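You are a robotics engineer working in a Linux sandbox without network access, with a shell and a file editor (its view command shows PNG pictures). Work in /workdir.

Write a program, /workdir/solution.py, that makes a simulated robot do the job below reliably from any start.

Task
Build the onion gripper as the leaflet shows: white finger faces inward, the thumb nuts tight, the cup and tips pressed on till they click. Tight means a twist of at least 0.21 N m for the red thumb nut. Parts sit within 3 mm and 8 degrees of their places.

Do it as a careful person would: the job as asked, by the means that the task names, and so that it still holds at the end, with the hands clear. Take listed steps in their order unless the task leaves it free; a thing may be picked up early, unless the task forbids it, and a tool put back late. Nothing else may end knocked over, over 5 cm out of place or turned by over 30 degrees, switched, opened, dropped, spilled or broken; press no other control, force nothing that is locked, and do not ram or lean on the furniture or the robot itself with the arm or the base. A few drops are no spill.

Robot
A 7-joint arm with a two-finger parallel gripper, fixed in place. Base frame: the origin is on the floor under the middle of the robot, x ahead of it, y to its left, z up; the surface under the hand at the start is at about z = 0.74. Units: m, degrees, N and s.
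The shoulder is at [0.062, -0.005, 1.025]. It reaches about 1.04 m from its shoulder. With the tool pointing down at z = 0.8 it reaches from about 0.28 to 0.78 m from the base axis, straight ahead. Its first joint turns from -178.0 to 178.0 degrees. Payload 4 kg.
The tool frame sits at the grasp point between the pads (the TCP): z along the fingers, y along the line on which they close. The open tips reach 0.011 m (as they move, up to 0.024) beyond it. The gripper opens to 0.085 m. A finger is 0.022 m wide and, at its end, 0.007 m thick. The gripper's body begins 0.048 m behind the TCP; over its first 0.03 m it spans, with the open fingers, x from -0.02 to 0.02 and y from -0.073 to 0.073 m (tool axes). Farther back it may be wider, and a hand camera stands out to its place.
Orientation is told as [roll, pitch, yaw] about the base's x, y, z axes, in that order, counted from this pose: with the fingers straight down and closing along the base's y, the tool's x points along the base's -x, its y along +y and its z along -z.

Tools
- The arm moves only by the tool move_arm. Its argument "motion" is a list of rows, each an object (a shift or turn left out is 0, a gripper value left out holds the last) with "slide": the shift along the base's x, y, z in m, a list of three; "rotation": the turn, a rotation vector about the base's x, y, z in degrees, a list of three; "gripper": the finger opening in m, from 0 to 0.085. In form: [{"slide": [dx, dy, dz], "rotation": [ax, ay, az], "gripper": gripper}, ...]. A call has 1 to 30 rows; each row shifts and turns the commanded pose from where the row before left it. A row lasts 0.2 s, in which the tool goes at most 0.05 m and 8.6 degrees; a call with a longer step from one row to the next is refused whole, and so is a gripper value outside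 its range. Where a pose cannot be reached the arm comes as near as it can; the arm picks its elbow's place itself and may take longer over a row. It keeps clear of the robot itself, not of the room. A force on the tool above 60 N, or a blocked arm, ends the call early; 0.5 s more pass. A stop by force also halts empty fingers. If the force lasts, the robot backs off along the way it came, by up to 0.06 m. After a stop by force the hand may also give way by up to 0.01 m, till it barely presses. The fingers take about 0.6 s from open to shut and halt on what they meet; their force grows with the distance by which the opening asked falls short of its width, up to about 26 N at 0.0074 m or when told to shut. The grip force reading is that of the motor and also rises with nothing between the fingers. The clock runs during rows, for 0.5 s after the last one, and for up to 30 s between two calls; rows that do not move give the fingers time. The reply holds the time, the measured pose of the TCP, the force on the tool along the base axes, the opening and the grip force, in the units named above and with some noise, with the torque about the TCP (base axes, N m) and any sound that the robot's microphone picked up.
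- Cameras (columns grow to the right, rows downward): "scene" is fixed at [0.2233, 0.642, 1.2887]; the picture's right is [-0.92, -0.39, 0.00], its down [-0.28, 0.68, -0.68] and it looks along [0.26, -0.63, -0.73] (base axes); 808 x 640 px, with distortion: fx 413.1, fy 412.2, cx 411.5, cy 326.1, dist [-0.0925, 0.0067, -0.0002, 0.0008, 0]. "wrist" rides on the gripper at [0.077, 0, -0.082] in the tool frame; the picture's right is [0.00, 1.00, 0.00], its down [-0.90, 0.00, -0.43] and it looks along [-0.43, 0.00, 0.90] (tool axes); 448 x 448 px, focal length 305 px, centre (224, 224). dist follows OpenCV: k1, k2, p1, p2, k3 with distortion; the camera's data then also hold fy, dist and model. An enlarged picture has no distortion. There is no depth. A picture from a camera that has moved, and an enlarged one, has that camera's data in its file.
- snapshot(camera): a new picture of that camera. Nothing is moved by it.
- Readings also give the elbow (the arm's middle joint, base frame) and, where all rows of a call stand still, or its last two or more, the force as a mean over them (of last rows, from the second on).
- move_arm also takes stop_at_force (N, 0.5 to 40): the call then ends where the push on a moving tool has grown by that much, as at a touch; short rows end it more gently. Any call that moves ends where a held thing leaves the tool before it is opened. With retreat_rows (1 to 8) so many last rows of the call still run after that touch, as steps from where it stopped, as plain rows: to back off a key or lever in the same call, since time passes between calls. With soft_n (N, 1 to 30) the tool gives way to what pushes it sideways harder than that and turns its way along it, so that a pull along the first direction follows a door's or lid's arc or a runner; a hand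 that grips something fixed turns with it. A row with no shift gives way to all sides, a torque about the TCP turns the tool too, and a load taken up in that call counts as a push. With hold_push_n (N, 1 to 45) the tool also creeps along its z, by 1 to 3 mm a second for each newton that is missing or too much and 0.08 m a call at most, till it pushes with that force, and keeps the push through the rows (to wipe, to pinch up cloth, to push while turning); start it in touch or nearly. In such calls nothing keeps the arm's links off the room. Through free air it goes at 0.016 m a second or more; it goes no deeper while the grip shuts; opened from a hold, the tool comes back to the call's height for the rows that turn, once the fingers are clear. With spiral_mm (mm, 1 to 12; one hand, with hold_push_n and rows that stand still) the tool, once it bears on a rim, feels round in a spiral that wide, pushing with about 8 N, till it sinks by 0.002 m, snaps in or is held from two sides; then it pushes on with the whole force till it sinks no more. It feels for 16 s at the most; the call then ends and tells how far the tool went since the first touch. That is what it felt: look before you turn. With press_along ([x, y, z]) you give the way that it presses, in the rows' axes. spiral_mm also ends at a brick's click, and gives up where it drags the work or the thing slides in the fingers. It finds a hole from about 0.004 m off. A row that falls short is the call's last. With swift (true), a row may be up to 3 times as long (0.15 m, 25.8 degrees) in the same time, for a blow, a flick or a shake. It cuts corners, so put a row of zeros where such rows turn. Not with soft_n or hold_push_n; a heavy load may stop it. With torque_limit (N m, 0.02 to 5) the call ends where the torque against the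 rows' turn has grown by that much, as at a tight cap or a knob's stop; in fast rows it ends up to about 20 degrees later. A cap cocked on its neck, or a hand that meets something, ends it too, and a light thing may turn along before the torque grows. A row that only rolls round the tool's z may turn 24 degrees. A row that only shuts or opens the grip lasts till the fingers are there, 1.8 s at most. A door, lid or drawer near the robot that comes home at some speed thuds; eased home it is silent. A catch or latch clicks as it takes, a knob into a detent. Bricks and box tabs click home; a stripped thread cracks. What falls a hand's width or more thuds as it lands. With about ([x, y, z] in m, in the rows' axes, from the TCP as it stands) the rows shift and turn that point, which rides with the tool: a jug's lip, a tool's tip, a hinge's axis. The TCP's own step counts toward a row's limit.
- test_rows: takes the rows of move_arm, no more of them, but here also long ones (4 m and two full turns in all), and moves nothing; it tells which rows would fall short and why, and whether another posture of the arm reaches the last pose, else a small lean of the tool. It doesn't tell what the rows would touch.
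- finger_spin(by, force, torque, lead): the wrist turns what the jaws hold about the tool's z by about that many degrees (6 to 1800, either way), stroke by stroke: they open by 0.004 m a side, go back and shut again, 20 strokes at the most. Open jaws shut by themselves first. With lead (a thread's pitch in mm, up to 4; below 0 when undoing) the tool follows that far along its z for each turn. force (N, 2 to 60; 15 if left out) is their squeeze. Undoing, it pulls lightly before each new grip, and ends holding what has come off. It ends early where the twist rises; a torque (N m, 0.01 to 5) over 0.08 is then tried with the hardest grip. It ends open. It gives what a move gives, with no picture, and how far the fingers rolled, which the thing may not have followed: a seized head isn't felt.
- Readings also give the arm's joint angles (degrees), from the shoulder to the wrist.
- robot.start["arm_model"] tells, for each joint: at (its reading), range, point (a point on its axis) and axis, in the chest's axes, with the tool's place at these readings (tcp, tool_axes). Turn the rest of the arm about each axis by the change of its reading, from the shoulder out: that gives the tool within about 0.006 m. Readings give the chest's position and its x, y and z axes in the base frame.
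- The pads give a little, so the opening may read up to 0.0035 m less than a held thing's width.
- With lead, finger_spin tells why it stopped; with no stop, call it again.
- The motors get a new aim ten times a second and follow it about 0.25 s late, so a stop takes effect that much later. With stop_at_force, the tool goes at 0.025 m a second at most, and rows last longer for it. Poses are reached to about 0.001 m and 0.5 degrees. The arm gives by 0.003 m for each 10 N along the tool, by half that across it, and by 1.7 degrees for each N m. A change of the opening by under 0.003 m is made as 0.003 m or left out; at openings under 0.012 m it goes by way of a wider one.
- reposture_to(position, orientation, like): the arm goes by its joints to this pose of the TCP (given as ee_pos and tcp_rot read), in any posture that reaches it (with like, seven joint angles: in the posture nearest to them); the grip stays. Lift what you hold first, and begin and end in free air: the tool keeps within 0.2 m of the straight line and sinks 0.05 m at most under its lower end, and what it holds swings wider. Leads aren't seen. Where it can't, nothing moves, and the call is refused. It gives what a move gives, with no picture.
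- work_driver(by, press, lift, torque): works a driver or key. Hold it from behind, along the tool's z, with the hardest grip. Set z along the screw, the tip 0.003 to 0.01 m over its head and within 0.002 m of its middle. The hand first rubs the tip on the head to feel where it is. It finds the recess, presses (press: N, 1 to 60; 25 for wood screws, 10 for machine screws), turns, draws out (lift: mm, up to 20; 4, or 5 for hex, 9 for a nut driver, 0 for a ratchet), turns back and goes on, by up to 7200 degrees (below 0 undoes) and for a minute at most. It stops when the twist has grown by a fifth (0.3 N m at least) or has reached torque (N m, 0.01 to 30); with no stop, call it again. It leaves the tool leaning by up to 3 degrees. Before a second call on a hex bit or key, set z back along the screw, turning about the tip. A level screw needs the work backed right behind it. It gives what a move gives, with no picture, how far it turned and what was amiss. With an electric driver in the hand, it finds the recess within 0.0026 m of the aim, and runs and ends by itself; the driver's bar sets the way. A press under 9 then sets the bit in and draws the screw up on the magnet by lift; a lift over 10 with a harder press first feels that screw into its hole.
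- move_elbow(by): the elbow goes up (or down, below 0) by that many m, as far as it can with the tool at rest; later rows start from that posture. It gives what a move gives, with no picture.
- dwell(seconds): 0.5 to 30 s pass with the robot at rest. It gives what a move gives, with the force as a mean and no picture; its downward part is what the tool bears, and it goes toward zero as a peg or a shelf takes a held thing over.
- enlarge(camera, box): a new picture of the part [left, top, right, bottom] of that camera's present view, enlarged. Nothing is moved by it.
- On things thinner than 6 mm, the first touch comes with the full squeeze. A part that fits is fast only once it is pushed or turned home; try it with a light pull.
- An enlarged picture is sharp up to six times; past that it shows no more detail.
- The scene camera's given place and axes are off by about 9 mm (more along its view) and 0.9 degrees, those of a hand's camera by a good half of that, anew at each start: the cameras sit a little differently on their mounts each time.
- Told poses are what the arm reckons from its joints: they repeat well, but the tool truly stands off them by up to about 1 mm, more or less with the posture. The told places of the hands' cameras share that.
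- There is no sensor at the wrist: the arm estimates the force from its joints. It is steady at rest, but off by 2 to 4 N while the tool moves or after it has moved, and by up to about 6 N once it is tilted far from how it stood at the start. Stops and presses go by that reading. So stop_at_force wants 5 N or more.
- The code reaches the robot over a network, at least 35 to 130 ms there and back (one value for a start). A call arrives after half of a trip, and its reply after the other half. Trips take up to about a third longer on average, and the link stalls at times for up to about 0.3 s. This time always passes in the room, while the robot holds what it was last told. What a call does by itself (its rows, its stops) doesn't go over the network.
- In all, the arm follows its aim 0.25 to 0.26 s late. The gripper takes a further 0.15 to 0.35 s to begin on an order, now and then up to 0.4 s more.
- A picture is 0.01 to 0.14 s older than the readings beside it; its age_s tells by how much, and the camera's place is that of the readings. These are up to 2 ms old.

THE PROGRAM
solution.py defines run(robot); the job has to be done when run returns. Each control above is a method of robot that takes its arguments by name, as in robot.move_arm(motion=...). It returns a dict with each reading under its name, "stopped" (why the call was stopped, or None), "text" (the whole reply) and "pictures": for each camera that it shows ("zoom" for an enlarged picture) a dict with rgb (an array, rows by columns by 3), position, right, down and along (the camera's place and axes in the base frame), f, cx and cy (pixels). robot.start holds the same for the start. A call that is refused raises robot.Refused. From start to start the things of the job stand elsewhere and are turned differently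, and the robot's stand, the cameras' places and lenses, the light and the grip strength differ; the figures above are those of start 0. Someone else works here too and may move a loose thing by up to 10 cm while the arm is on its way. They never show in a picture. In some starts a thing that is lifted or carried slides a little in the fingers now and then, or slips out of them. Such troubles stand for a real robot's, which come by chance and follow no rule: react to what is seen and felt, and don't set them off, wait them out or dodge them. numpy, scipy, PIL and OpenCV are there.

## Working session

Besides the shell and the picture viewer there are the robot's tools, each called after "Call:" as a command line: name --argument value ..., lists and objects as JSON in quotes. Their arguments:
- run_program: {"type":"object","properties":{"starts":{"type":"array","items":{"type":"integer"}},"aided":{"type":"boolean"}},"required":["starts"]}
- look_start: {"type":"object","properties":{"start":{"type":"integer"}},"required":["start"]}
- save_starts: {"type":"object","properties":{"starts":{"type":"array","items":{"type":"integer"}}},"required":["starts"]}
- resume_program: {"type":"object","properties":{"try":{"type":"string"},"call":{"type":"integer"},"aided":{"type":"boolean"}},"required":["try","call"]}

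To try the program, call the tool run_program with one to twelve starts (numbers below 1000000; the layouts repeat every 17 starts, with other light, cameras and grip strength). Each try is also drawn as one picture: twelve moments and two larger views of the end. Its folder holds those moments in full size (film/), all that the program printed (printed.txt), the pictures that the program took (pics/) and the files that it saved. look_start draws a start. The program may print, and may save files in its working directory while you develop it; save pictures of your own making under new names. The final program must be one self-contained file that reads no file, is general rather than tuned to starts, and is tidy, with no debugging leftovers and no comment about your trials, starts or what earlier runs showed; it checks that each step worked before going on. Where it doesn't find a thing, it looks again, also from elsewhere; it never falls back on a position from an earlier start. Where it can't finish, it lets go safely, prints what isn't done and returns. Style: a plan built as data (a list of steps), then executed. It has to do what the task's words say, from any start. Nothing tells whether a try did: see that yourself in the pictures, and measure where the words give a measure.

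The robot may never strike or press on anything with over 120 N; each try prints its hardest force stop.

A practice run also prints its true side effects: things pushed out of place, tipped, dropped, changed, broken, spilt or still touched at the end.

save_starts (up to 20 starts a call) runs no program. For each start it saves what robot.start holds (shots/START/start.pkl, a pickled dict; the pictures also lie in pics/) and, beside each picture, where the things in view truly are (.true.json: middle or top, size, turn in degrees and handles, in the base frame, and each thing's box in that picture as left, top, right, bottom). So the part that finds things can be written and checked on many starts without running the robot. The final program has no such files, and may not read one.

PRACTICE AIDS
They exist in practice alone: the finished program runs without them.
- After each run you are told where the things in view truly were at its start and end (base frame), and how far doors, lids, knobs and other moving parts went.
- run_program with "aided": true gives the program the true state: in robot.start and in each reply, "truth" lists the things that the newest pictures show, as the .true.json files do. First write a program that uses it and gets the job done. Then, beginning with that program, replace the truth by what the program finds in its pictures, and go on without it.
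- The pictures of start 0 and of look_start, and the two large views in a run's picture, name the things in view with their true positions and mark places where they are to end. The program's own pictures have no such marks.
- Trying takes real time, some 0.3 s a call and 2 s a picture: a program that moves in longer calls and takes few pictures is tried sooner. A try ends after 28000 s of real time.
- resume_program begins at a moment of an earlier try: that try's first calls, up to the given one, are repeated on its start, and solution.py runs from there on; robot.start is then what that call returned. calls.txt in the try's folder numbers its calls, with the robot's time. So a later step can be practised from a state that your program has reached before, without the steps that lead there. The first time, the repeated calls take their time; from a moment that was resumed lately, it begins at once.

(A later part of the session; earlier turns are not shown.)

```bash
cd /workdir; ls; ls dev; wc -l dev/[a-h]_*.py; cat solution.py
```

```text
__pycache__
dev
lib0.py
m1.py
m2.py
mont.py
pics
runs
shots
solution.py
start0
__pycache__
a_head.py
b_shapes.py
c_vision.py
cfg.txt
d_seek.py
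dbg.py
e_arm.py
ed.py
f_bench.py
g_grips.py
h_build.py
head.py
m13.pkl
old1
old2
old3
show.py
sol_dev.py
stats.py
t1.py
t10.py
t11.py
t12.py
t13.py
t14.py
t15.py
t16.py
t17.py
t2.py
t3.py
t4.py
t5.py
t6.py
t7.py
t8.py
t9.py
   83 dev/a_head.py
  123 dev/b_shapes.py
  211 dev/c_vision.py
  139 dev/d_seek.py
  196 dev/e_arm.py
  328 dev/f_bench.py
  126 dev/g_grips.py
  588 dev/h_build.py
 1794 total
import sys; sys.path.insert(0,'/workdir/dev')
from dbg import *
import traceback, os
S=load_all(*FILES)
from sol import *
def run(robot):
    t0=time.time(); c0=time.process_time()
    P=Proxy(robot); S.note=P.note
    b=Builder(P); k0=0; P.builder=b; hook_fits(S,P)
    cfg=eval(open('/workdir/dev/cfg.txt').read()); S.DEV.update(cfg)
    rec=b.recover
    def recover(step):
        save_state(S,b,P,k,'setback%d.pkl'%P.n); return rec(step)
    b.recover=recover
    try:
        if cfg.get('state'): k0=load_state(S,b,P,cfg['state'])
        if cfg.get('hook'): exec(open(cfg['hook']).read(),dict(globals(),**locals()))
        for k in range(k0,min(len(PLAN),cfg.get('until',99))):
            if k: save_state(S,b,P,k,'state%02d.pkl'%k)
            st=PLAN[k]; P.note('=====',st.name)
            if k==k0 and cfg.get('recover') and b.recover(st): continue
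            if not b.perform(st): print('GAVE UP at',st.name); break
            if k==0: P.note('mount',b.bench.palm[:3,3],yaw_of(b.bench.palm),np.round(b.bench.mount[:3,3]*1000,2),np.round(turn_between(np.eye(4),b.bench.mount),2))
        b.stand_clear(st.kind)
        save_state(S,b,P,k+1,'state%02d.pkl'%(k+1))
    except Exception:
        P.note(traceback.format_exc()); print(traceback.format_exc()[-300:])
    print('real %.0f cpu %.0f'%(time.time()-t0,time.process_time()-c0))
```

```bash
cd /workdir; cat dev/a_head.py dev/b_shapes.py
```

```text
"""Builds the onion gripper from its kit, in the order of the leaflet."""
from copy import copy
from dataclasses import dataclass, field, replace

import cv2
import numpy as np
from scipy.ndimage import gaussian_filter1d
from scipy.optimize import least_squares
from scipy.spatial.transform import Rotation

MM = 0.001


# ---------------------------------------------------------------- poses

def turn(x=0.0, y=0.0, z=0.0):
    """The matrix of a rotation vector given in degrees."""
    return cv2.Rodrigues(np.radians([x, y, z]))[0]


def frame(position=(0, 0, 0), rotation=None):
    pose = np.eye(4)
    pose[:3, 3] = position
    if rotation is not None:
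        pose[:3, :3] = rotation
    return pose


def standing(x, y, z, yaw=0.0):
    return frame((x, y, z), turn(z=yaw))


def shifted(pose, x=0.0, y=0.0, z=0.0):
    return frame((x, y, z)) @ pose


def nudged(pose, step):
    """The pose shifted (mm) and turned (degrees) along its own axes."""
    return pose @ frame(np.asarray(step[:3]) * MM, turn(*step[3:]))


def carry(pose, points):
    return np.asarray(points, float) @ pose[:3, :3].T + pose[:3, 3]


def inverse(pose):
    return frame(-pose[:3, 3] @ pose[:3, :3], pose[:3, :3].T)


def turn_between(a, b):
    return Rotation.from_matrix(b[:3, :3] @ a[:3, :3].T).as_rotvec(degrees=True)


def offset(a, b):
    """The nudge that takes pose a to pose b."""
    change = inverse(a) @ b
    return np.append(change[:3, 3] / MM, turn_between(np.eye(4), change))


def yaw_of(pose):
    return np.degrees(np.arctan2(pose[1, 0], pose[0, 0]))


def lean_of(pose):
    return np.degrees(np.arccos(np.clip(pose[2, 2], -1, 1)))


def bearing(point):
    return np.degrees(np.arctan2(point[1], point[0]))


def heading(angle):
    return np.array([np.cos(np.radians(angle)), np.sin(np.radians(angle)), 0.0])


def wrap(angle, period=360.0):
    return (angle + period / 2) % period - period / 2


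def apart(a, b):
    """The level distance between two poses."""
    return float(np.linalg.norm(a[:2, 3] - b[:2, 3]))


# ---------------------------------------------------------------- the kit (mm)

def circle(radius, z, x=0.0, y=0.0, count=32):
    a = np.linspace(0, 2 * np.pi, count, endpoint=False)
    return np.stack([x + radius * np.cos(a), y + radius * np.sin(a), np.full(count, z)], 1) * MM


def oblong(length, width, z, x=0.0, y=0.0, corner=0.05):
    a = np.radians(np.add.outer([0, 90, 180, 270], np.linspace(0, 90, 5))).ravel()
    sx, sy = np.repeat([1, -1, -1, 1], 5), np.repeat([1, 1, -1, -1], 5)
    return np.stack([x + sx * (length / 2 - corner) + corner * np.cos(a),
                     y + sy * (width / 2 - corner) + corner * np.sin(a), np.full(20, z)], 1) * MM


def lathe(*profile):
    return np.vstack([circle(radius, z) for radius, z in profile])


def block(length, width, bottom, top, corner):
    return np.vstack([oblong(length, width, z, corner=corner) for z in (bottom, top)])


def fourfold(points):
    return [points @ turn(z=a).T for a in (0, 90, 180, 270)]


@dataclass
class Shape:
    """A part's look: convex solids, the rims of its holes and patches of another colour.

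    Holes and rims face up, but for those at the foot.
    `rings` (weight, height, inner and outer radius) tell where its colour shows and where it doesn't.
    """
    colour: str
    solids: list
    rings: list
    holes: list = field(default_factory=list)
    patches: list = field(default_factory=list)
    rims: list = field(default_factory=list)
    mirrors: bool = False
    above: float = -1             # what lies below this height is hidden


@dataclass(eq=False)
class Kind:
    """A kind of part. Lengths are in mm, heights are counted from its foot."""
    name: str
    count: int
    shape: Shape
    height: float
    radius: float                 # of its footprint, round the rectangle `half`
    half: tuple = (0, 0)
    period: float = 0             # it looks the same after a turn by this angle; 0: round
    width: float = 0              # between the pads
    tips: float = 0               # the height of the fingertips in the grip
    waist: tuple = (0, 0)         # where it may be gripped from the side
    rights: float = 0             # let go at this lean, it still drops onto its foot


PALM = Kind('palm', 1, Shape(
    'teal', [oblong(150, 150, 36, corner=8)], [(0.5, 36, 18, 34), (0.5, 36, 66, 74), (-1, 36, 110, 120)],
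    fourfold(oblong(21, 27, 36, x=50)) + [circle(8.5, 36)]), 36, 8, (67, 67), 90)
STEM = Kind('stem', 1, Shape(
    'brass', [lathe((6.5, 0), (7.5, 1), (7.5, 12)), lathe((16, 12), (16, 26)), lathe((8, 26), (8, 54)),
              lathe((5, 54), (5, 60.8), (3.8, 62))],
    [(0.7, 24, 9, 14), (0.3, 54, 0, 6), (-0.7, 20, 22, 26)],
    rims=[circle(16, 26), circle(8, 54), circle(3.8, 62), circle(6.5, 0)], mirrors=True),
    62, 16, width=16, tips=39, waist=(43, 54))
SLEEVE = Kind('sleeve', 4, Shape(
    'white', [lathe((8, 0.3), (8, 14))], [(1, 14, 4.5, 7), (-0.5, 14, 0, 2.5), (-0.5, 12, 11, 14)],
    patches=[circle(8.2, 14)], rims=[circle(radius, z) for radius in (7.6, 3.52) for z in (0, 14)], mirrors=True),
    14, 8, width=16, tips=3.5, waist=(0, 14), rights=30)
FINGER = Kind('finger', 4, Shape(
    'blue', [block(25, 19, 0, 12, 1), np.vstack([block(32, 26, 13, 25, 2), block(30, 24, 12, 26, 1)]),
             np.vstack([oblong(21.6, 16.6, 26, corner=2), oblong(19.4, 14.4, 84.5, corner=2),
                        oblong(17.4, 12.4, 85.5, corner=1)]), lathe((5, 85), (5, 92.8), (3.8, 94))],
    [(0.6, 24, 9, 13), (0.4, 88, 0, 6), (-0.7, 20, 25, 29)],
    patches=[np.vstack([oblong(19, 1, 38, y=-9), oblong(19, 1, 84, y=-8)])]),
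    94, 3, (13, 10), 180, width=20, tips=62, waist=(50, 66))
PLATE = Kind('plate', 1, Shape(
    'grey', [oblong(150, 150, 6, corner=8)], [(1, 6, 15, 36), (-1, 6, 0, 9)],
    rims=fourfold(oblong(19.6, 24.6, 6, x=50)) + fourfold(circle(3.75, 6, 58, 58)) + [circle(11.75, 6)],
    mirrors=True),
    6, 8, (67, 67), 90, width=63.25, tips=-5)
NUT = Kind('nut', 4, Shape(
    'red', [lathe((8, 0), (8, 4)), lathe((13.55, 4), (13.55, 16))], [(1, 16, 5, 12), (-0.7, 12, 19, 23)],
    [circle(3.3, 16), circle(3.3, 0)], rims=[circle(8, 0)]),
    16, 14, width=27, tips=5, waist=(4, 16), rights=20)
CUP = Kind('cup', 1, Shape(
    'green', [lathe((13.1, 0), (13.1, 9)), lathe((12.5, 10), (16.5, 13.6), (12.5, 17)),
              lathe((12.5, 17.3), (16.5, 20.8), (12.5, 24.3)), lathe((12.5, 23.5), (17.5, 29), (17.5, 29.5))],
    [(1, 27, 0, 14), (-0.7, 22, 23, 27)], [circle(5.5, 0)], rims=[circle(13.1, 0)]),
    30, 17.5, width=35, tips=8, waist=(12, 29), rights=20)
TIP = Kind('tip', 4, Shape(
    'orange', [lathe((11.6, 0), (11.6, 15.5), (10.8, 18.5), (9.2, 21), (5.5, 23), (1, 23.8))],
    [(1, 14, 0, 10), (-0.7, 12, 16, 20)], [circle(5.4, 0)]),
    24, 11.6, width=23, tips=6, waist=(0, 16), rights=30)

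STUD = Kind('stud', 4, Shape(
    'grey', [lathe((3, 36), (3, 67.2), (2.2, 68))], [], rims=[circle(2.2, 68)], mirrors=True, above=57), 68, 3)
STEM_TOP = replace(STEM, shape=replace(STEM.shape, solids=STEM.shape.solids[2:], above=34))
FINGER_TOP = replace(FINGER, shape=replace(FINGER.shape, solids=FINGER.shape.solids[2:], rims=[circle(3.8, 94)],
                                           above=45))
KINDS = (STEM, SLEEVE, FINGER, PLATE, NUT, CUP, TIP)
CORNERS = [(58, 58), (-58, 58), (-58, -58), (58, -58)]

TRAY_FLOOR = 4 * MM               # above the table
RAIL_TOP = 18 * MM


@dataclass(eq=False)
class Thing:
    kind: Kind
    pose: np.ndarray
    studied: list = ()            # close views of it from three sides, if it has had them

    def middle(self):
        return carry(self.pose, [0, 0, self.kind.height * MM / 2])

    def points(self):
        return carry(self.pose, np.vstack(self.kind.shape.solids))
```

```bash
cd /workdir; cat dev/e_arm.py
```

```text
# ---------------------------------------------------------------- the arm

FINGERS_DOWN = np.diag([-1.0, 1.0, -1.0])
CAMERA = frame((0.077, 0, -0.082), np.array([[0, -0.903, -0.43], [1, 0, 0], [0, -0.43, 0.903]]))
CAMERA_LEAN = 25.5                # the tool's lean at which its camera looks straight down
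SHOULDER = np.array([0.06, 0, 1.025])
WRIST_TO_TCP = 0.3095
REACH = 0.716                     # from the shoulder to the wrist
WIDE_OPEN = 0.085


class Setback(Exception):
    """A step did not work as meant."""


def hand(position, yaw, lean=0.0):
    """A tool pose. At yaw 0 the camera is at the -x side; `lean` points the fingers towards that side."""
    return frame(position, turn(z=yaw) @ turn(y=lean) @ FINGERS_DOWN)


def hand_yaw(tool):
    return bearing(tool[:3, 1]) - 90


def wrist_of(tool):
    return tool[:3, 3] - WRIST_TO_TCP * tool[:3, 2] - SHOULDER


def winding(tool):
    """The tool's yaw against the arm's direction; the last joint's ends lie near 0 and 360."""
    return (hand_yaw(tool) - bearing(wrist_of(tool))) % 360


def reachable(tool):
    return 0.28 < np.linalg.norm(wrist_of(tool)) < REACH and 25 < winding(tool) < 335


def within_reach(tool):
    """The pose, drawn towards the robot as far as the arm's length asks."""
    wrist = wrist_of(tool)
    excess = np.linalg.norm(wrist[:2]) - np.sqrt(REACH ** 2 - wrist[2] ** 2)
    return shifted(tool, *(-max(0.0, excess) * heading(bearing(wrist))))


def lifted(tool, height):
    return within_reach(shifted(tool, z=height - tool[2, 3])) if height > tool[2, 3] else tool


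def tilt_of(tool):
    """How far the tool is from pointing straight down."""
    return 180 - lean_of(tool)


def tip_reach(opening):
    """How far the fingertips stand out beyond the TCP; they swing on an arc."""
    return np.sqrt(0.0575 ** 2 - (opening / 2 - 0.0055) ** 2) - 0.0333


def gripper_solids(opening):
    """The hand as convex solids in the tool frame: the eight of the fingers, then body, wrist, camera and box."""
    gap, tip = opening / 2 / MM, tip_reach(opening) / MM
    knuckle = 63 + 10 * opening / WIDE_OPEN

    def prism(half_width, corners):
        return np.array([(x, y, z) for x in (-half_width, half_width) for y, z in corners]) * MM

    def box(xs, ys, zs):
        return np.array([(x, y, z) for x in xs for y in ys for z in zs]) * MM

    finger = [box((-11, 11), (gap, gap + 7), (tip - 38, tip)),
              box((-9, 9), (gap + 7, gap + 14), (tip - 42, tip - 4)),
              prism(19.5, [(gap + 2, tip - 38), (gap + 13, tip - 38), (gap + 15, tip - 46), (20, -78), (6, -78)]),
              prism(13.5, [(gap + 14, tip - 42), (gap + 27, tip - 45.5), (gap + 31, tip - 49),
                           (knuckle, -66), (knuckle, -88), (gap + 14, -60)])]
    return (finger + [solid * [1, -1, 1] for solid in finger]
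            + [box((-20, 20), (-35, 35), (-85, -48)), box((-33, 33), (-36, 36), (-220, -90)),
               box((60, 106), (-17, 17), (-120, -74)), box((-76, -38), (-19, 19), (-125, -76))])


def between(a, b, share):
    rotation = Rotation.from_matrix(b[:3, :3] @ a[:3, :3].T).as_rotvec() * share
    return frame(a[:3, 3] + share * (b[:3, 3] - a[:3, 3]), Rotation.from_rotvec(rotation).as_matrix() @ a[:3, :3])


def straight(a, b, step=0.035):
    """Poses from a (left out) to b, a row apart."""
    count = int(max(np.linalg.norm(b[:3, 3] - a[:3, 3]) / step, np.linalg.norm(turn_between(a, b)) / 8)) + 1
    return [between(a, b, (k + 1) / count) for k in range(count)]


class Arm:
    """Moves the tool. `tool` is its measured pose, `aim` the commanded one."""

    def __init__(self, robot):
        self.robot = robot
        self.read(robot.start)
        self.aim = self.tool.copy()
        self.held = None              # the part in the hand, with its pose in the tool's frame

    def read(self, reply):
        self.reply = reply
        rotation = Rotation.from_euler('xyz', reply['tcp_rot'], degrees=True).as_matrix()
        self.tool = frame(reply['ee_pos'], rotation @ FINGERS_DOWN)
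        self.opening = reply['grip_width']
        self.force = np.array(reply['contact_force'], float)
        self.stopped = reply['stopped']

    def command(self, rows, **options):
        """Runs rows; tells whether they ran to their end."""
        self.read(self.robot.move_arm(motion=rows, **options))
        if self.held and (self.opening < 0.4 * self.held.kind.width * MM or 'left the tool' in str(self.stopped)):
            kind, self.held, self.aim = self.held.kind, None, self.tool.copy()
            raise Setback('the %s slipped out of the hand' % kind.name)
        return not self.stopped

    def follow(self, poses, opening=None, **options):
        """Goes through the poses, a row each; tells whether it got to the last."""
        for first in range(0, len(poses), 30):
            rows = []
            for pose in poses[first:first + 30]:
                rows.append({'slide': (pose[:3, 3] - self.aim[:3, 3]).tolist(),
                             'rotation': turn_between(self.aim, pose).tolist()})
                self.aim = pose
            if opening is not None:
                rows[0]['gripper'] = float(opening)
            done = self.command(rows, **options)
            astray = np.linalg.norm(self.aim[:3, 3] - self.tool[:3, 3]) > 0.004
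            self.aim = between(self.aim, self.tool, 1.0 if astray or not done else 0.3)
            if not done:
                return False
        return True

    def move(self, pose, step=0.035, **options):
        return self.follow(straight(self.aim, pose, step), **options)

    def must_follow(self, poses, **options):
        if not self.follow(poses, **options):
            raise Setback('the arm stopped: %s' % self.stopped)

    def settle(self, pose, within=0.45 * MM):
        """Moves to the pose and corrects what the joints' friction leaves over."""
        self.must_follow(straight(self.aim, pose, 0.012))
        for _ in range(4):
            miss, twist = pose[:3, 3] - self.tool[:3, 3], turn_between(self.tool, pose)
            if np.linalg.norm(miss * [1, 1, 0.5]) < within and np.linalg.norm(twist) < 0.5:
                break
            self.command([{'slide': (0.5 * miss).tolist(), 'rotation': (0.5 * twist).tolist()}])
        self.aim = between(pose, self.tool, 0.3)

    def swing(self, a, b):
        """Poses from a to b round the shoulder, turning the way that the last joint allows."""
        joint = self.reply['joint angles'][6] + 180
        start = joint + wrap(winding(a) - joint)
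        round_by = wrap(bearing(wrist_of(b)) - bearing(wrist_of(a)))
        turn_by = winding(b) - start + round_by
        level_b = frame(b[:3, 3], turn(z=-turn_by) @ b[:3, :3])
        radii = [np.linalg.norm(wrist_of(pose)[:2]) for pose in (a, b)]
        count = int(max(np.linalg.norm(b[:3, 3] - a[:3, 3]) / 0.033,
                        np.hypot(turn_by, np.linalg.norm(turn_between(a, level_b))) / 8)) + 1
        poses = []
        for share in np.arange(1, count + 1) / count:
            pose = between(a, level_b, share)
            pose[:3, :3] = turn(z=share * turn_by) @ pose[:3, :3]
            wrist = (radii[0] + share * (radii[1] - radii[0])) * heading(bearing(wrist_of(a)) + share * round_by)
            pose[:2, 3] += (wrist - wrist_of(pose))[:2]
            poses += straight(poses[-1] if poses else a, pose, 0.048)
        return poses

    def travel(self, pose, height, opening=None):
        """Goes up to the height at least, over, and down to the pose."""
        height = max(height, self.aim[2, 3], pose[2, 3])
        a, b = lifted(self.aim, height), lifted(pose, height)
        up = straight(self.aim, a, 0.025) if height > self.aim[2, 3] else []
        down = straight(b, pose, 0.025) if height > pose[2, 3] else []
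        if opening is not None and up:
            self.must_follow(up)
            up = []
        self.must_follow(up + self.swing(a, b) + down, opening=opening)

    def twist(self, angle, centre=None, **options):
        """Turns the tool about the upright line through its TCP, or through the centre."""
        count = int(abs(angle) / (22.6 if centre is None else 8)) + 1
        pivot = frame(self.aim[:3, 3] if centre is None else centre)
        return self.follow([pivot @ standing(0, 0, 0, angle * (k + 1) / count) @ inverse(pivot) @ self.aim
                            for k in range(count)], **options)

    def feel_in(self, push, width):
        """Presses down and feels round in a spiral (mm) for the way in."""
        self.command([{}] * 3, hold_push_n=push, spiral_mm=width, press_along=[0, 0, -1])
        self.aim = self.tool.copy()

    def grip(self, opening):
        self.command([{'gripper': float(np.clip(opening, 0, WIDE_OPEN))}])
        return self.opening
```

```bash
cd /workdir; cat dev/c_vision.py dev/d_seek.py
```

```text
# ---------------------------------------------------------------- pictures

HUES = {'teal': (182, 17, 0.25), 'blue': (215, 16, 0.40), 'green': (135, 25, 0.28),
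        'red': (357, 14, 0.40), 'orange': (24, 16, 0.42), 'brass': (38, 15, 0.40)}
HAZE = 0.09                       # the grey that lies over a picture's shadows
SIDE, HOLE, RIM = range(3)
EDGE_WEIGHT = 0.1                 # neighbouring points of an edge share their errors


def likeness(rgb, colour):
    """How well each pixel has that colour, from 0 to 1."""
    hsv = cv2.cvtColor(np.ascontiguousarray(rgb, np.float32), cv2.COLOR_RGB2HSV)
    hue, saturation, value = hsv[..., 0], hsv[..., 1], hsv[..., 2]
    if colour not in HUES:
        return np.clip((0.42 - saturation) / 0.1, 0, 1) * np.clip((value - 0.25) / 0.1, 0, 1)
    middle, spread, pale = HUES[colour]
    saturation = saturation * value / np.maximum(value - HAZE, 0.05)
    return (np.clip((spread - np.abs(wrap(hue - middle))) / 8 + 0.5, 0, 1)
            * np.clip((saturation - pale) / 0.16 + 0.5, 0, 1) * np.clip((value - 0.1) / 0.06, 0, 1))


class View:
    """A picture with its camera; `mount` corrects the camera's told pose."""

    def __init__(self, picture, mount=np.eye(4), balance=(1.0, 1.0, 1.0)):
        axes = np.stack([picture['right'], picture['down'], picture['along']], 1)
        self.told = frame(picture['position'], Rotation.from_matrix(axes).as_matrix())
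        self.pose = self.told @ mount
        self.f, self.centre = picture['f'], np.array([picture['cx'], picture['cy']])
        rgb = np.asarray(picture['rgb'], np.float32) / 255 * np.float32(balance)
        if picture.get('dist') is not None:
            lens = np.array([[self.f, 0, self.centre[0]], [0, picture.get('fy', self.f), self.centre[1]], [0, 0, 1]])
            rgb = cv2.undistort(rgb, lens, np.asarray(picture['dist'], float))
        self.rgb = rgb
        self.size = np.array(rgb.shape[1::-1])
        self.open = np.pad(np.ones(self.size[::-1] - 10, np.uint8), 5)

    def behind(self, solids):
        """This view without what the solids hide."""
        view = copy(self)
        view.open = self.open.copy()
        for solid in solids:
            corners = cv2.convexHull(np.clip(self.project(solid), -5000, 5000).astype(np.int32))
            cv2.fillConvexPoly(view.open, corners, 0)
            cv2.polylines(view.open, [corners], True, 0, 6)
        return view

    def shows(self, pixels):
        column, row = np.clip(pixels, 0, self.size - 1).astype(int).T
        return self.open[row, column] > 0

    def project(self, points, pose=None):
        local = carry(inverse(self.pose if pose is None else pose), points)
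        return self.f * local[..., :2] / np.maximum(local[..., 2:], 1e-3) + self.centre

    def on_level(self, pixel, z):
        ray = self.pose[:3, :3] @ np.append((np.asarray(pixel) - self.centre) / self.f, 1)
        return self.pose[:3, 3] + ray * (z - self.pose[2, 3]) / min(ray[2], -1e-3)

    def pixels_per_mm(self, point):
        return self.f * MM / max(carry(inverse(self.pose), point)[2], 0.02)

    def inside(self, pixels, margin=0):
        return np.all((pixels > margin) & (pixels < self.size - margin), axis=-1)

    def from_above(self, image, corner, cell, count):
        """The image as a map of count by count level cells (mm), which begins at the corner."""
        lens = np.array([[self.f, 0, self.centre[0] - 0.5], [0, self.f, self.centre[1] - 0.5], [0, 0, 1]])
        grid = np.column_stack([[cell * MM, 0, 0, 0], [0, cell * MM, 0, 0], np.append(corner, 1)])
        return cv2.warpPerspective(image, lens @ inverse(self.pose)[:3] @ grid, (count, count),
                                   flags=cv2.INTER_LINEAR | cv2.WARP_INVERSE_MAP)

    def sample(self, pixels, image=None):
        grid = (np.asarray(pixels) - 0.5).astype(np.float32)
        return cv2.remap(self.rgb if image is None else image, grid[..., 0], grid[..., 1], cv2.INTER_LINEAR)


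def depth_in(polygon, pixels):
    """How far each pixel lies within a convex polygon (below 0: outside)."""
    sides = np.diff(polygon, axis=0, append=polygon[:1])
    inward = sides[:, ::-1] * [-1, 1] / (np.hypot(*sides.T)[:, None] + 1e-9)
    return (pixels @ inward.T - np.sum(inward * polygon, 1)).min(1)


def hull_of(view, pose, points):
    pixels = view.project(carry(pose, points))
    order = cv2.convexHull(pixels.astype(np.float32), returnPoints=False).ravel()
    return points[order], pixels[order]


def outline(view, shape, pose):
    """Points on the part's visible edges, their outward normals in the picture, and the sort of each edge."""
    solids = [hull_of(view, pose, solid) for solid in shape.solids]
    eye = carry(inverse(pose), view.pose[:3, 3])

    def facing(rings):
        return [hull_of(view, pose, ring) for ring in rings
                if (eye[2] - ring[0, 2]) * (1 if ring[0, 2] else -1) > 0.2 * np.linalg.norm(eye)]

    loops = ([(SIDE, *solid) for solid in solids] + [(HOLE, *hole) for hole in facing(shape.holes)]
             + [(RIM, *rim) for rim in facing(shape.rims)])
    patches = [hull_of(view, pose, patch)[1] for patch in shape.patches]
    found = []
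    for k, (sort, corners, pixels) in enumerate(loops):
        following = np.arange(1, len(pixels) + 1) % len(pixels)
        sides = pixels[following] - pixels
        lengths = np.hypot(*sides.T) + 1e-9
        ends = np.cumsum(lengths)
        count = int(min(max(ends[-1] / 3, 12), 160))
        along = (np.arange(count) + 0.5) * ends[-1] / count
        side = np.searchsorted(ends, along)
        points = corners[side] + (1 - (ends[side] - along) / lengths[side])[:, None] * (corners[following] - corners)[side]
        at = view.project(carry(pose, points))
        normals = sides[side, ::-1] * [1, -1] / lengths[side, None] * (-1 if sort == HOLE else 1)
        keep = view.shows(at) & (points[:, 2] > shape.above * MM)
        for j, (others, other) in enumerate(solids):
            if (sort == SIDE and j != k) or (sort == RIM and 0 < corners[0, 2] < others[:, 2].max() - 1e-4):
                keep &= depth_in(other, at) < -1
        for patch in patches if sort == SIDE else ():
            keep &= depth_in(patch, at) < -3
        found.append((points[keep], normals[keep], np.full(keep.sum(), sort)))
    return [np.concatenate(column) for column in zip(*found)]


def find_edges(view, shape, pose, reach):
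    """The picture's edges within `reach` mm of the outline: model points, normals, pixels, points tried."""
    points, normals, sort = outline(view, shape, pose)
    if not len(points):
        return points, normals, normals, 0
    at, sort = view.project(carry(pose, points)), sort[:, None]
    span = max(2.0, reach * view.pixels_per_mm(pose[:3, 3]))
    steps = np.arange(-np.ceil(span) - 4, np.ceil(span) + 4.1, 0.5)
    line = at[:, None] + steps[:, None] * normals[:, None]
    across = normals[:, None, ::-1] * [1, -1]
    profile = sum(view.sample(line + k * across) for k in (-1, 0, 1)) / 3
    slope = gaussian_filter1d(profile, 1.8, axis=1, order=1)
    strength, gate = np.linalg.norm(slope, axis=2), 1.0
    if not shape.mirrors:
        like = likeness(profile, shape.colour)
        darkening = np.maximum(-slope.mean(2), 0) * 1.7
        strength = np.where(sort == HOLE, darkening, strength)
        gate = np.roll(like, 7, 1) * np.where(sort == SIDE, 1 - np.roll(like, -7, 1), 1)
    peak = (strength >= np.roll(strength, 1, 1)) & (strength > np.roll(strength, -1, 1))
    score = strength * gate * peak * (np.abs(steps) <= span) * view.inside(line, 2)
    best = np.clip((score * (1 - 0.4 * np.abs(steps) / span)).argmax(1), 1, len(steps) - 2)
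    rows = np.arange(len(at))
    before, top, after = (strength[rows, best + k] for k in (-1, 0, 1))
    shift = steps[best] + 0.25 * np.clip((before - after) / (before - 2 * top + after - 1e-9), -1, 1)
    good = score[rows, best] > 0.006
    return points[good], normals[good], (at + shift[:, None] * normals)[good], len(at)


def misfit(view, edges, pose, camera=None):
    """How far (mm) each found edge lies from the outline of the part at that pose."""
    points, normals, pixels, _ = edges
    gap = np.sum((view.project(carry(pose, points), camera) - pixels) * normals, 1)
    return gap / view.pixels_per_mm(pose[:3, 3])


def misfit_slopes(view, edges, pose):
    """How the misfit changes as the part is nudged."""
    points, normals, _, _ = edges
    relative = inverse(view.pose) @ pose
    local = carry(relative, points)
    pull = np.column_stack([normals, -np.sum(normals * local[:, :2], 1) / local[:, 2]]) * view.f / local[:, 2:]
    pull = pull @ relative[:3, :3] / view.pixels_per_mm(pose[:3, 3])
    return np.hstack([pull * MM, np.radians(np.cross(points, pull))])


def soften(residuals, scale):
    """Residuals reshaped so that their squares follow a Cauchy loss."""
    return np.sign(residuals) * np.sqrt(np.log1p((residuals / scale) ** 2))


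def solve_pose(sights, guess, freedom, scale=0.25, start=None):
    """The pose that best fits the edges found in some views.

    `freedom` tells how far each of the pose's six values may plausibly be off; 0 holds it fixed.
    """
    freedom = np.asarray(freedom, float)
    free = freedom > 0
    values = offset(guess, guess if start is None else start) * free
    for _ in range(8):
        pose = nudged(guess, values)
        gaps = np.concatenate([misfit(view, edges, pose) for view, edges in sights])
        slopes = np.vstack([misfit_slopes(view, edges, pose) for view, edges in sights])[:, free]
        weighted = slopes.T * EDGE_WEIGHT / (scale ** 2 + gaps ** 2)
        step = np.linalg.solve(weighted @ slopes + np.diag(freedom[free] ** -2),
                               weighted @ gaps + values[free] / freedom[free] ** 2)
        values[free] -= step
        if np.abs(step).max() < 0.02:
            break
    return nudged(guess, values)


def fit(views, shape, guess, freedom, reaches=(3.0, 1.5, 0.8)):
    """Fits a pose to the pictures' edges; returns it with the share of the outline that agrees."""
    pose = guess
    for reach in reaches:
        sights = [(view, find_edges(view, shape, pose, reach)) for view in views]
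        if sum(len(edges[0]) for _, edges in sights) < 12:
            return guess, 0.0
        pose = solve_pose(sights, guess, freedom, reach / 3, pose)
    agreeing = sum(np.sum(np.abs(misfit(view, edges, pose)) < max(0.5, 1 / view.pixels_per_mm(pose[:3, 3])))
                   for view, edges in sights)
    return pose, agreeing / sum(edges[3] for _, edges in sights)


def best_fit(views, shape, guesses, freedom, reaches):
    return max((fit(views, shape, guess, freedom, reaches) for guess in guesses), key=lambda result: result[1])

# ---------------------------------------------------------------- finding parts

def evidence(view, colour):
    """A picture that is high where the colour shows; for white and grey, the brightness."""
    if colour in HUES:
        return likeness(view.rgb, colour)
    bright = view.rgb.mean(2) / np.percentile(view.rgb.mean(2), 90)
    return (bright * (0.3 + 0.7 * likeness(view.rgb, colour))).astype(np.float32)


def likely_places(view, kind, level, centre, radius):
    """The places on that level, near the centre, where the part's colour pattern shows; the best first."""
    cell = {PALM: 3.0, PLATE: 3.0, SLEEVE: 1.25}.get(kind, 2.0)
    count = int((radius / MM + kind.shape.rings[-1][3]) / cell)
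    corner = np.asarray(centre) - count * cell * MM

    def from_above(image, height):
        return view.from_above(image, np.append(corner, level + height * MM), cell, 2 * count + 1)

    image, score = evidence(view, kind.shape.colour), 0
    for weight, height, inner, outer in kind.shape.rings:
        span = np.arange(-int(outer / cell), int(outer / cell) + 1) * cell
        ring = np.hypot(*np.meshgrid(span, span))
        ring = ((ring >= inner) & (ring <= outer)).astype(np.float32)
        score = score + weight * cv2.filter2D(from_above(image, height), -1, ring / ring.sum())
    score = cv2.GaussianBlur(score, (0, 0), 1.5 / cell) * from_above(view.open, kind.height / 2)
    peaks = score == cv2.dilate(score, np.ones((int(15 / cell) | 1,) * 2, np.uint8))
    rows, columns = np.nonzero(peaks & (score > (0.4 if kind.shape.colour in HUES else 0.1)))
    places = (corner + np.column_stack([columns, rows]) * cell * MM)[np.argsort(-score[rows, columns])]
    return places[np.linalg.norm(places - centre, axis=1) < radius][:kind.count + 6]


def square_yaw(view, kind, place):
    """The yaw of the palm or the plate, from the four openings round its middle."""
    angles = np.radians(np.arange(0, 360, 3))
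    ring = np.stack([circle(radius, kind.height, count=120) for radius in (46, 50, 54)])
    values = view.sample(view.project(carry(place, ring)), evidence(view, kind.shape.colour)).mean(0)
    return np.degrees(np.angle(-np.sum(values * np.exp(4j * angles)))) / 4


def square_guesses(view, kind, near, radius):
    """Poses that the palm or the plate may have within the radius of a pose, each with the yaw nearest to that."""
    places = [standing(x, y, near[2, 3]) for x, y in likely_places(view, kind, near[2, 3], near[:2, 3], radius)[:3]]
    return [place @ standing(0, 0, 0, yaw_of(near) + wrap(square_yaw(view, kind, place) - yaw_of(near), 90))
            for place in places]


def face_shows(view, pose):
    """Above 0 if the picture bears out the finger's white face at its -y side, below 0 if at the other."""
    grid = np.stack([[(x, 0, z) for x in (-6, -3, 0, 3, 6)] for z in (48, 55, 62, 69, 76)]).astype(float)
    ray = carry(inverse(pose), view.pose[:3, 3]) - [0, 0, 0.06]
    side = np.sign(ray[1])
    pixels = view.project(carry(pose, (grid + [0, side * 8.5, 0]) * MM))
    blue = likeness(view.sample(pixels), 'blue').mean()
    return side * (2 * blue - 1) * abs(ray[1]) / np.linalg.norm(ray)


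def face_forward(views, pose):
    """The finger's pose, turned round if its white face is at the other side."""
    return pose if sum(face_shows(view, pose) for view in views) >= 0 else nudged(pose, [0, 0, 0, 0, 0, 180])


def seek(view, kind, level, centre, radius):
    """All parts of a kind that stand on about that level, near the centre."""
    found = []
    freedom = [8, 8, 1, 0, 0, 15 if kind.period else 0]
    for x, y in likely_places(view, kind, level, centre, radius):
        place = standing(x, y, level)
        if any(apart(place, thing.pose) < (2 * kind.radius + kind.half[1]) * MM for thing in found):
            continue
        yaws = {0: [0], 180: range(0, 180, 30)}.get(kind.period) or [square_yaw(view, kind, place)]
        pose, agreement = best_fit([view], kind.shape, [standing(x, y, level, yaw) for yaw in yaws], freedom, (5, 2.5, 1.5))
        if kind is FINGER:
            pose, agreement = fit([view], kind.shape, face_forward([view], pose), freedom, (2, 1.2))
        if agreement > 0.6:
            found.append(Thing(kind, pose))
    return found


def resting(kind, rotation, middle, level):
    """The part's pose with that rotation, its middle over the point and its lowest point on the level."""
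    lowest = (np.vstack(kind.shape.solids) @ rotation[2]).min()
    return frame(np.append(middle - rotation[:2, 2] * kind.height * MM / 2, level - lowest), rotation)


def lying_guesses(view, kind, level, centre, radius):
    """For each way that the part may lie, the pose near the centre that covers its colour best, with a score."""
    cell, span = 1.5, int((kind.height / 2 + 24) / 1.5)
    count = int(radius / MM / cell) + span
    corner = np.append(centre - count * cell * MM, level + 0.012)
    image = evidence(view, kind.shape.colour)
    shown = view.from_above(view.open.astype(np.float32), corner, cell, 2 * count + 1)
    image = view.from_above(image, corner, cell, 2 * count + 1) * shown
    within = np.hypot(*(np.indices(image.shape) - count)) * cell * MM < radius
    lying = [turn(z=yaw) @ turn(y=90) @ turn(z=roll)
             for roll in ((0, 90) if kind.period else (0,)) for yaw in range(0, 360, 15)]
    upright = [turn(z=yaw) for yaw in range(0, kind.period or 1, 30)] + [turn(y=180)]
    guesses = []
    for rotation in lying + upright:
        stamp = np.zeros((2 * span + 1,) * 2, np.uint8)
        for solid in kind.shape.solids:
            corners = carry(resting(kind, rotation, np.zeros(2), 0), solid)[:, :2] / MM / cell + span
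            cv2.fillConvexPoly(stamp, cv2.convexHull(np.round(corners).astype(np.int32)), 1)
        round_it = cv2.dilate(stamp, np.ones((11, 11))) - cv2.dilate(stamp, np.ones((5, 5)))
        inside, outside = (cv2.filter2D(image, -1, part / part.sum()) for part in (stamp, round_it))
        if kind.shape.colour not in HUES:
            seen = cv2.filter2D(shown, -1, round_it / round_it.sum())
            outside = np.where(seen > 0.5, outside / (seen + 1e-6), 1)
        score = (inside - outside) * within
        row, column = np.unravel_index(score.argmax(), score.shape)
        guesses.append((score.max(), resting(kind, rotation, corner[:2] + np.array([column, row]) * cell * MM, level)))
    return sorted(guesses, key=lambda guess: -guess[0])


def plate_guesses(view, level, centre, radius):
    """Level poses near the centre, at some heights, that show the plate's pattern."""
    guesses = [guess for height in (0, 12, 24, 45, 70, 95, 120)
               for guess in square_guesses(view, PLATE, standing(*centre, level + height * MM), radius)]
    fits = [fit([view], PLATE.shape, guess, [8, 8, 8, 10, 10, 10], (8, 4, 2)) for guess in guesses]
    return sorted(((agreement, pose) for pose, agreement in fits), key=lambda guess: -guess[0])


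def fit_lying(views, kind, guesses):
    """The part's pose, however it lies, from the guess that fits best; with the agreement."""
    freedom = [8, 8, 8, 20, 20, 20 if kind.period else 0]
    for reaches, keep in (((7, 4), 8), ((3, 1.5, 0.8), 1)):
        fits = [fit(views, kind.shape, guess, freedom, reaches) for guess in guesses]
        fits = sorted(fits, key=lambda result: -result[1])[:keep]
        guesses = [pose for pose, _ in fits]
    pose, agreement = fits[0]
    if kind is SLEEVE and lean_of(pose) > 90:
        pose = nudged(pose, [0, 0, kind.height, 180, 0, 0])
    if lean_of(pose) < 12:
        upright, as_good = fit(views, kind.shape, standing(*pose[:3, 3], yaw_of(pose)), np.multiply(freedom, [1, 1, 1, 0, 0, 1]))
        if as_good > agreement - 0.1:
            return (face_forward(views, upright) if kind is FINGER else upright), as_good
    return pose, agreement
```

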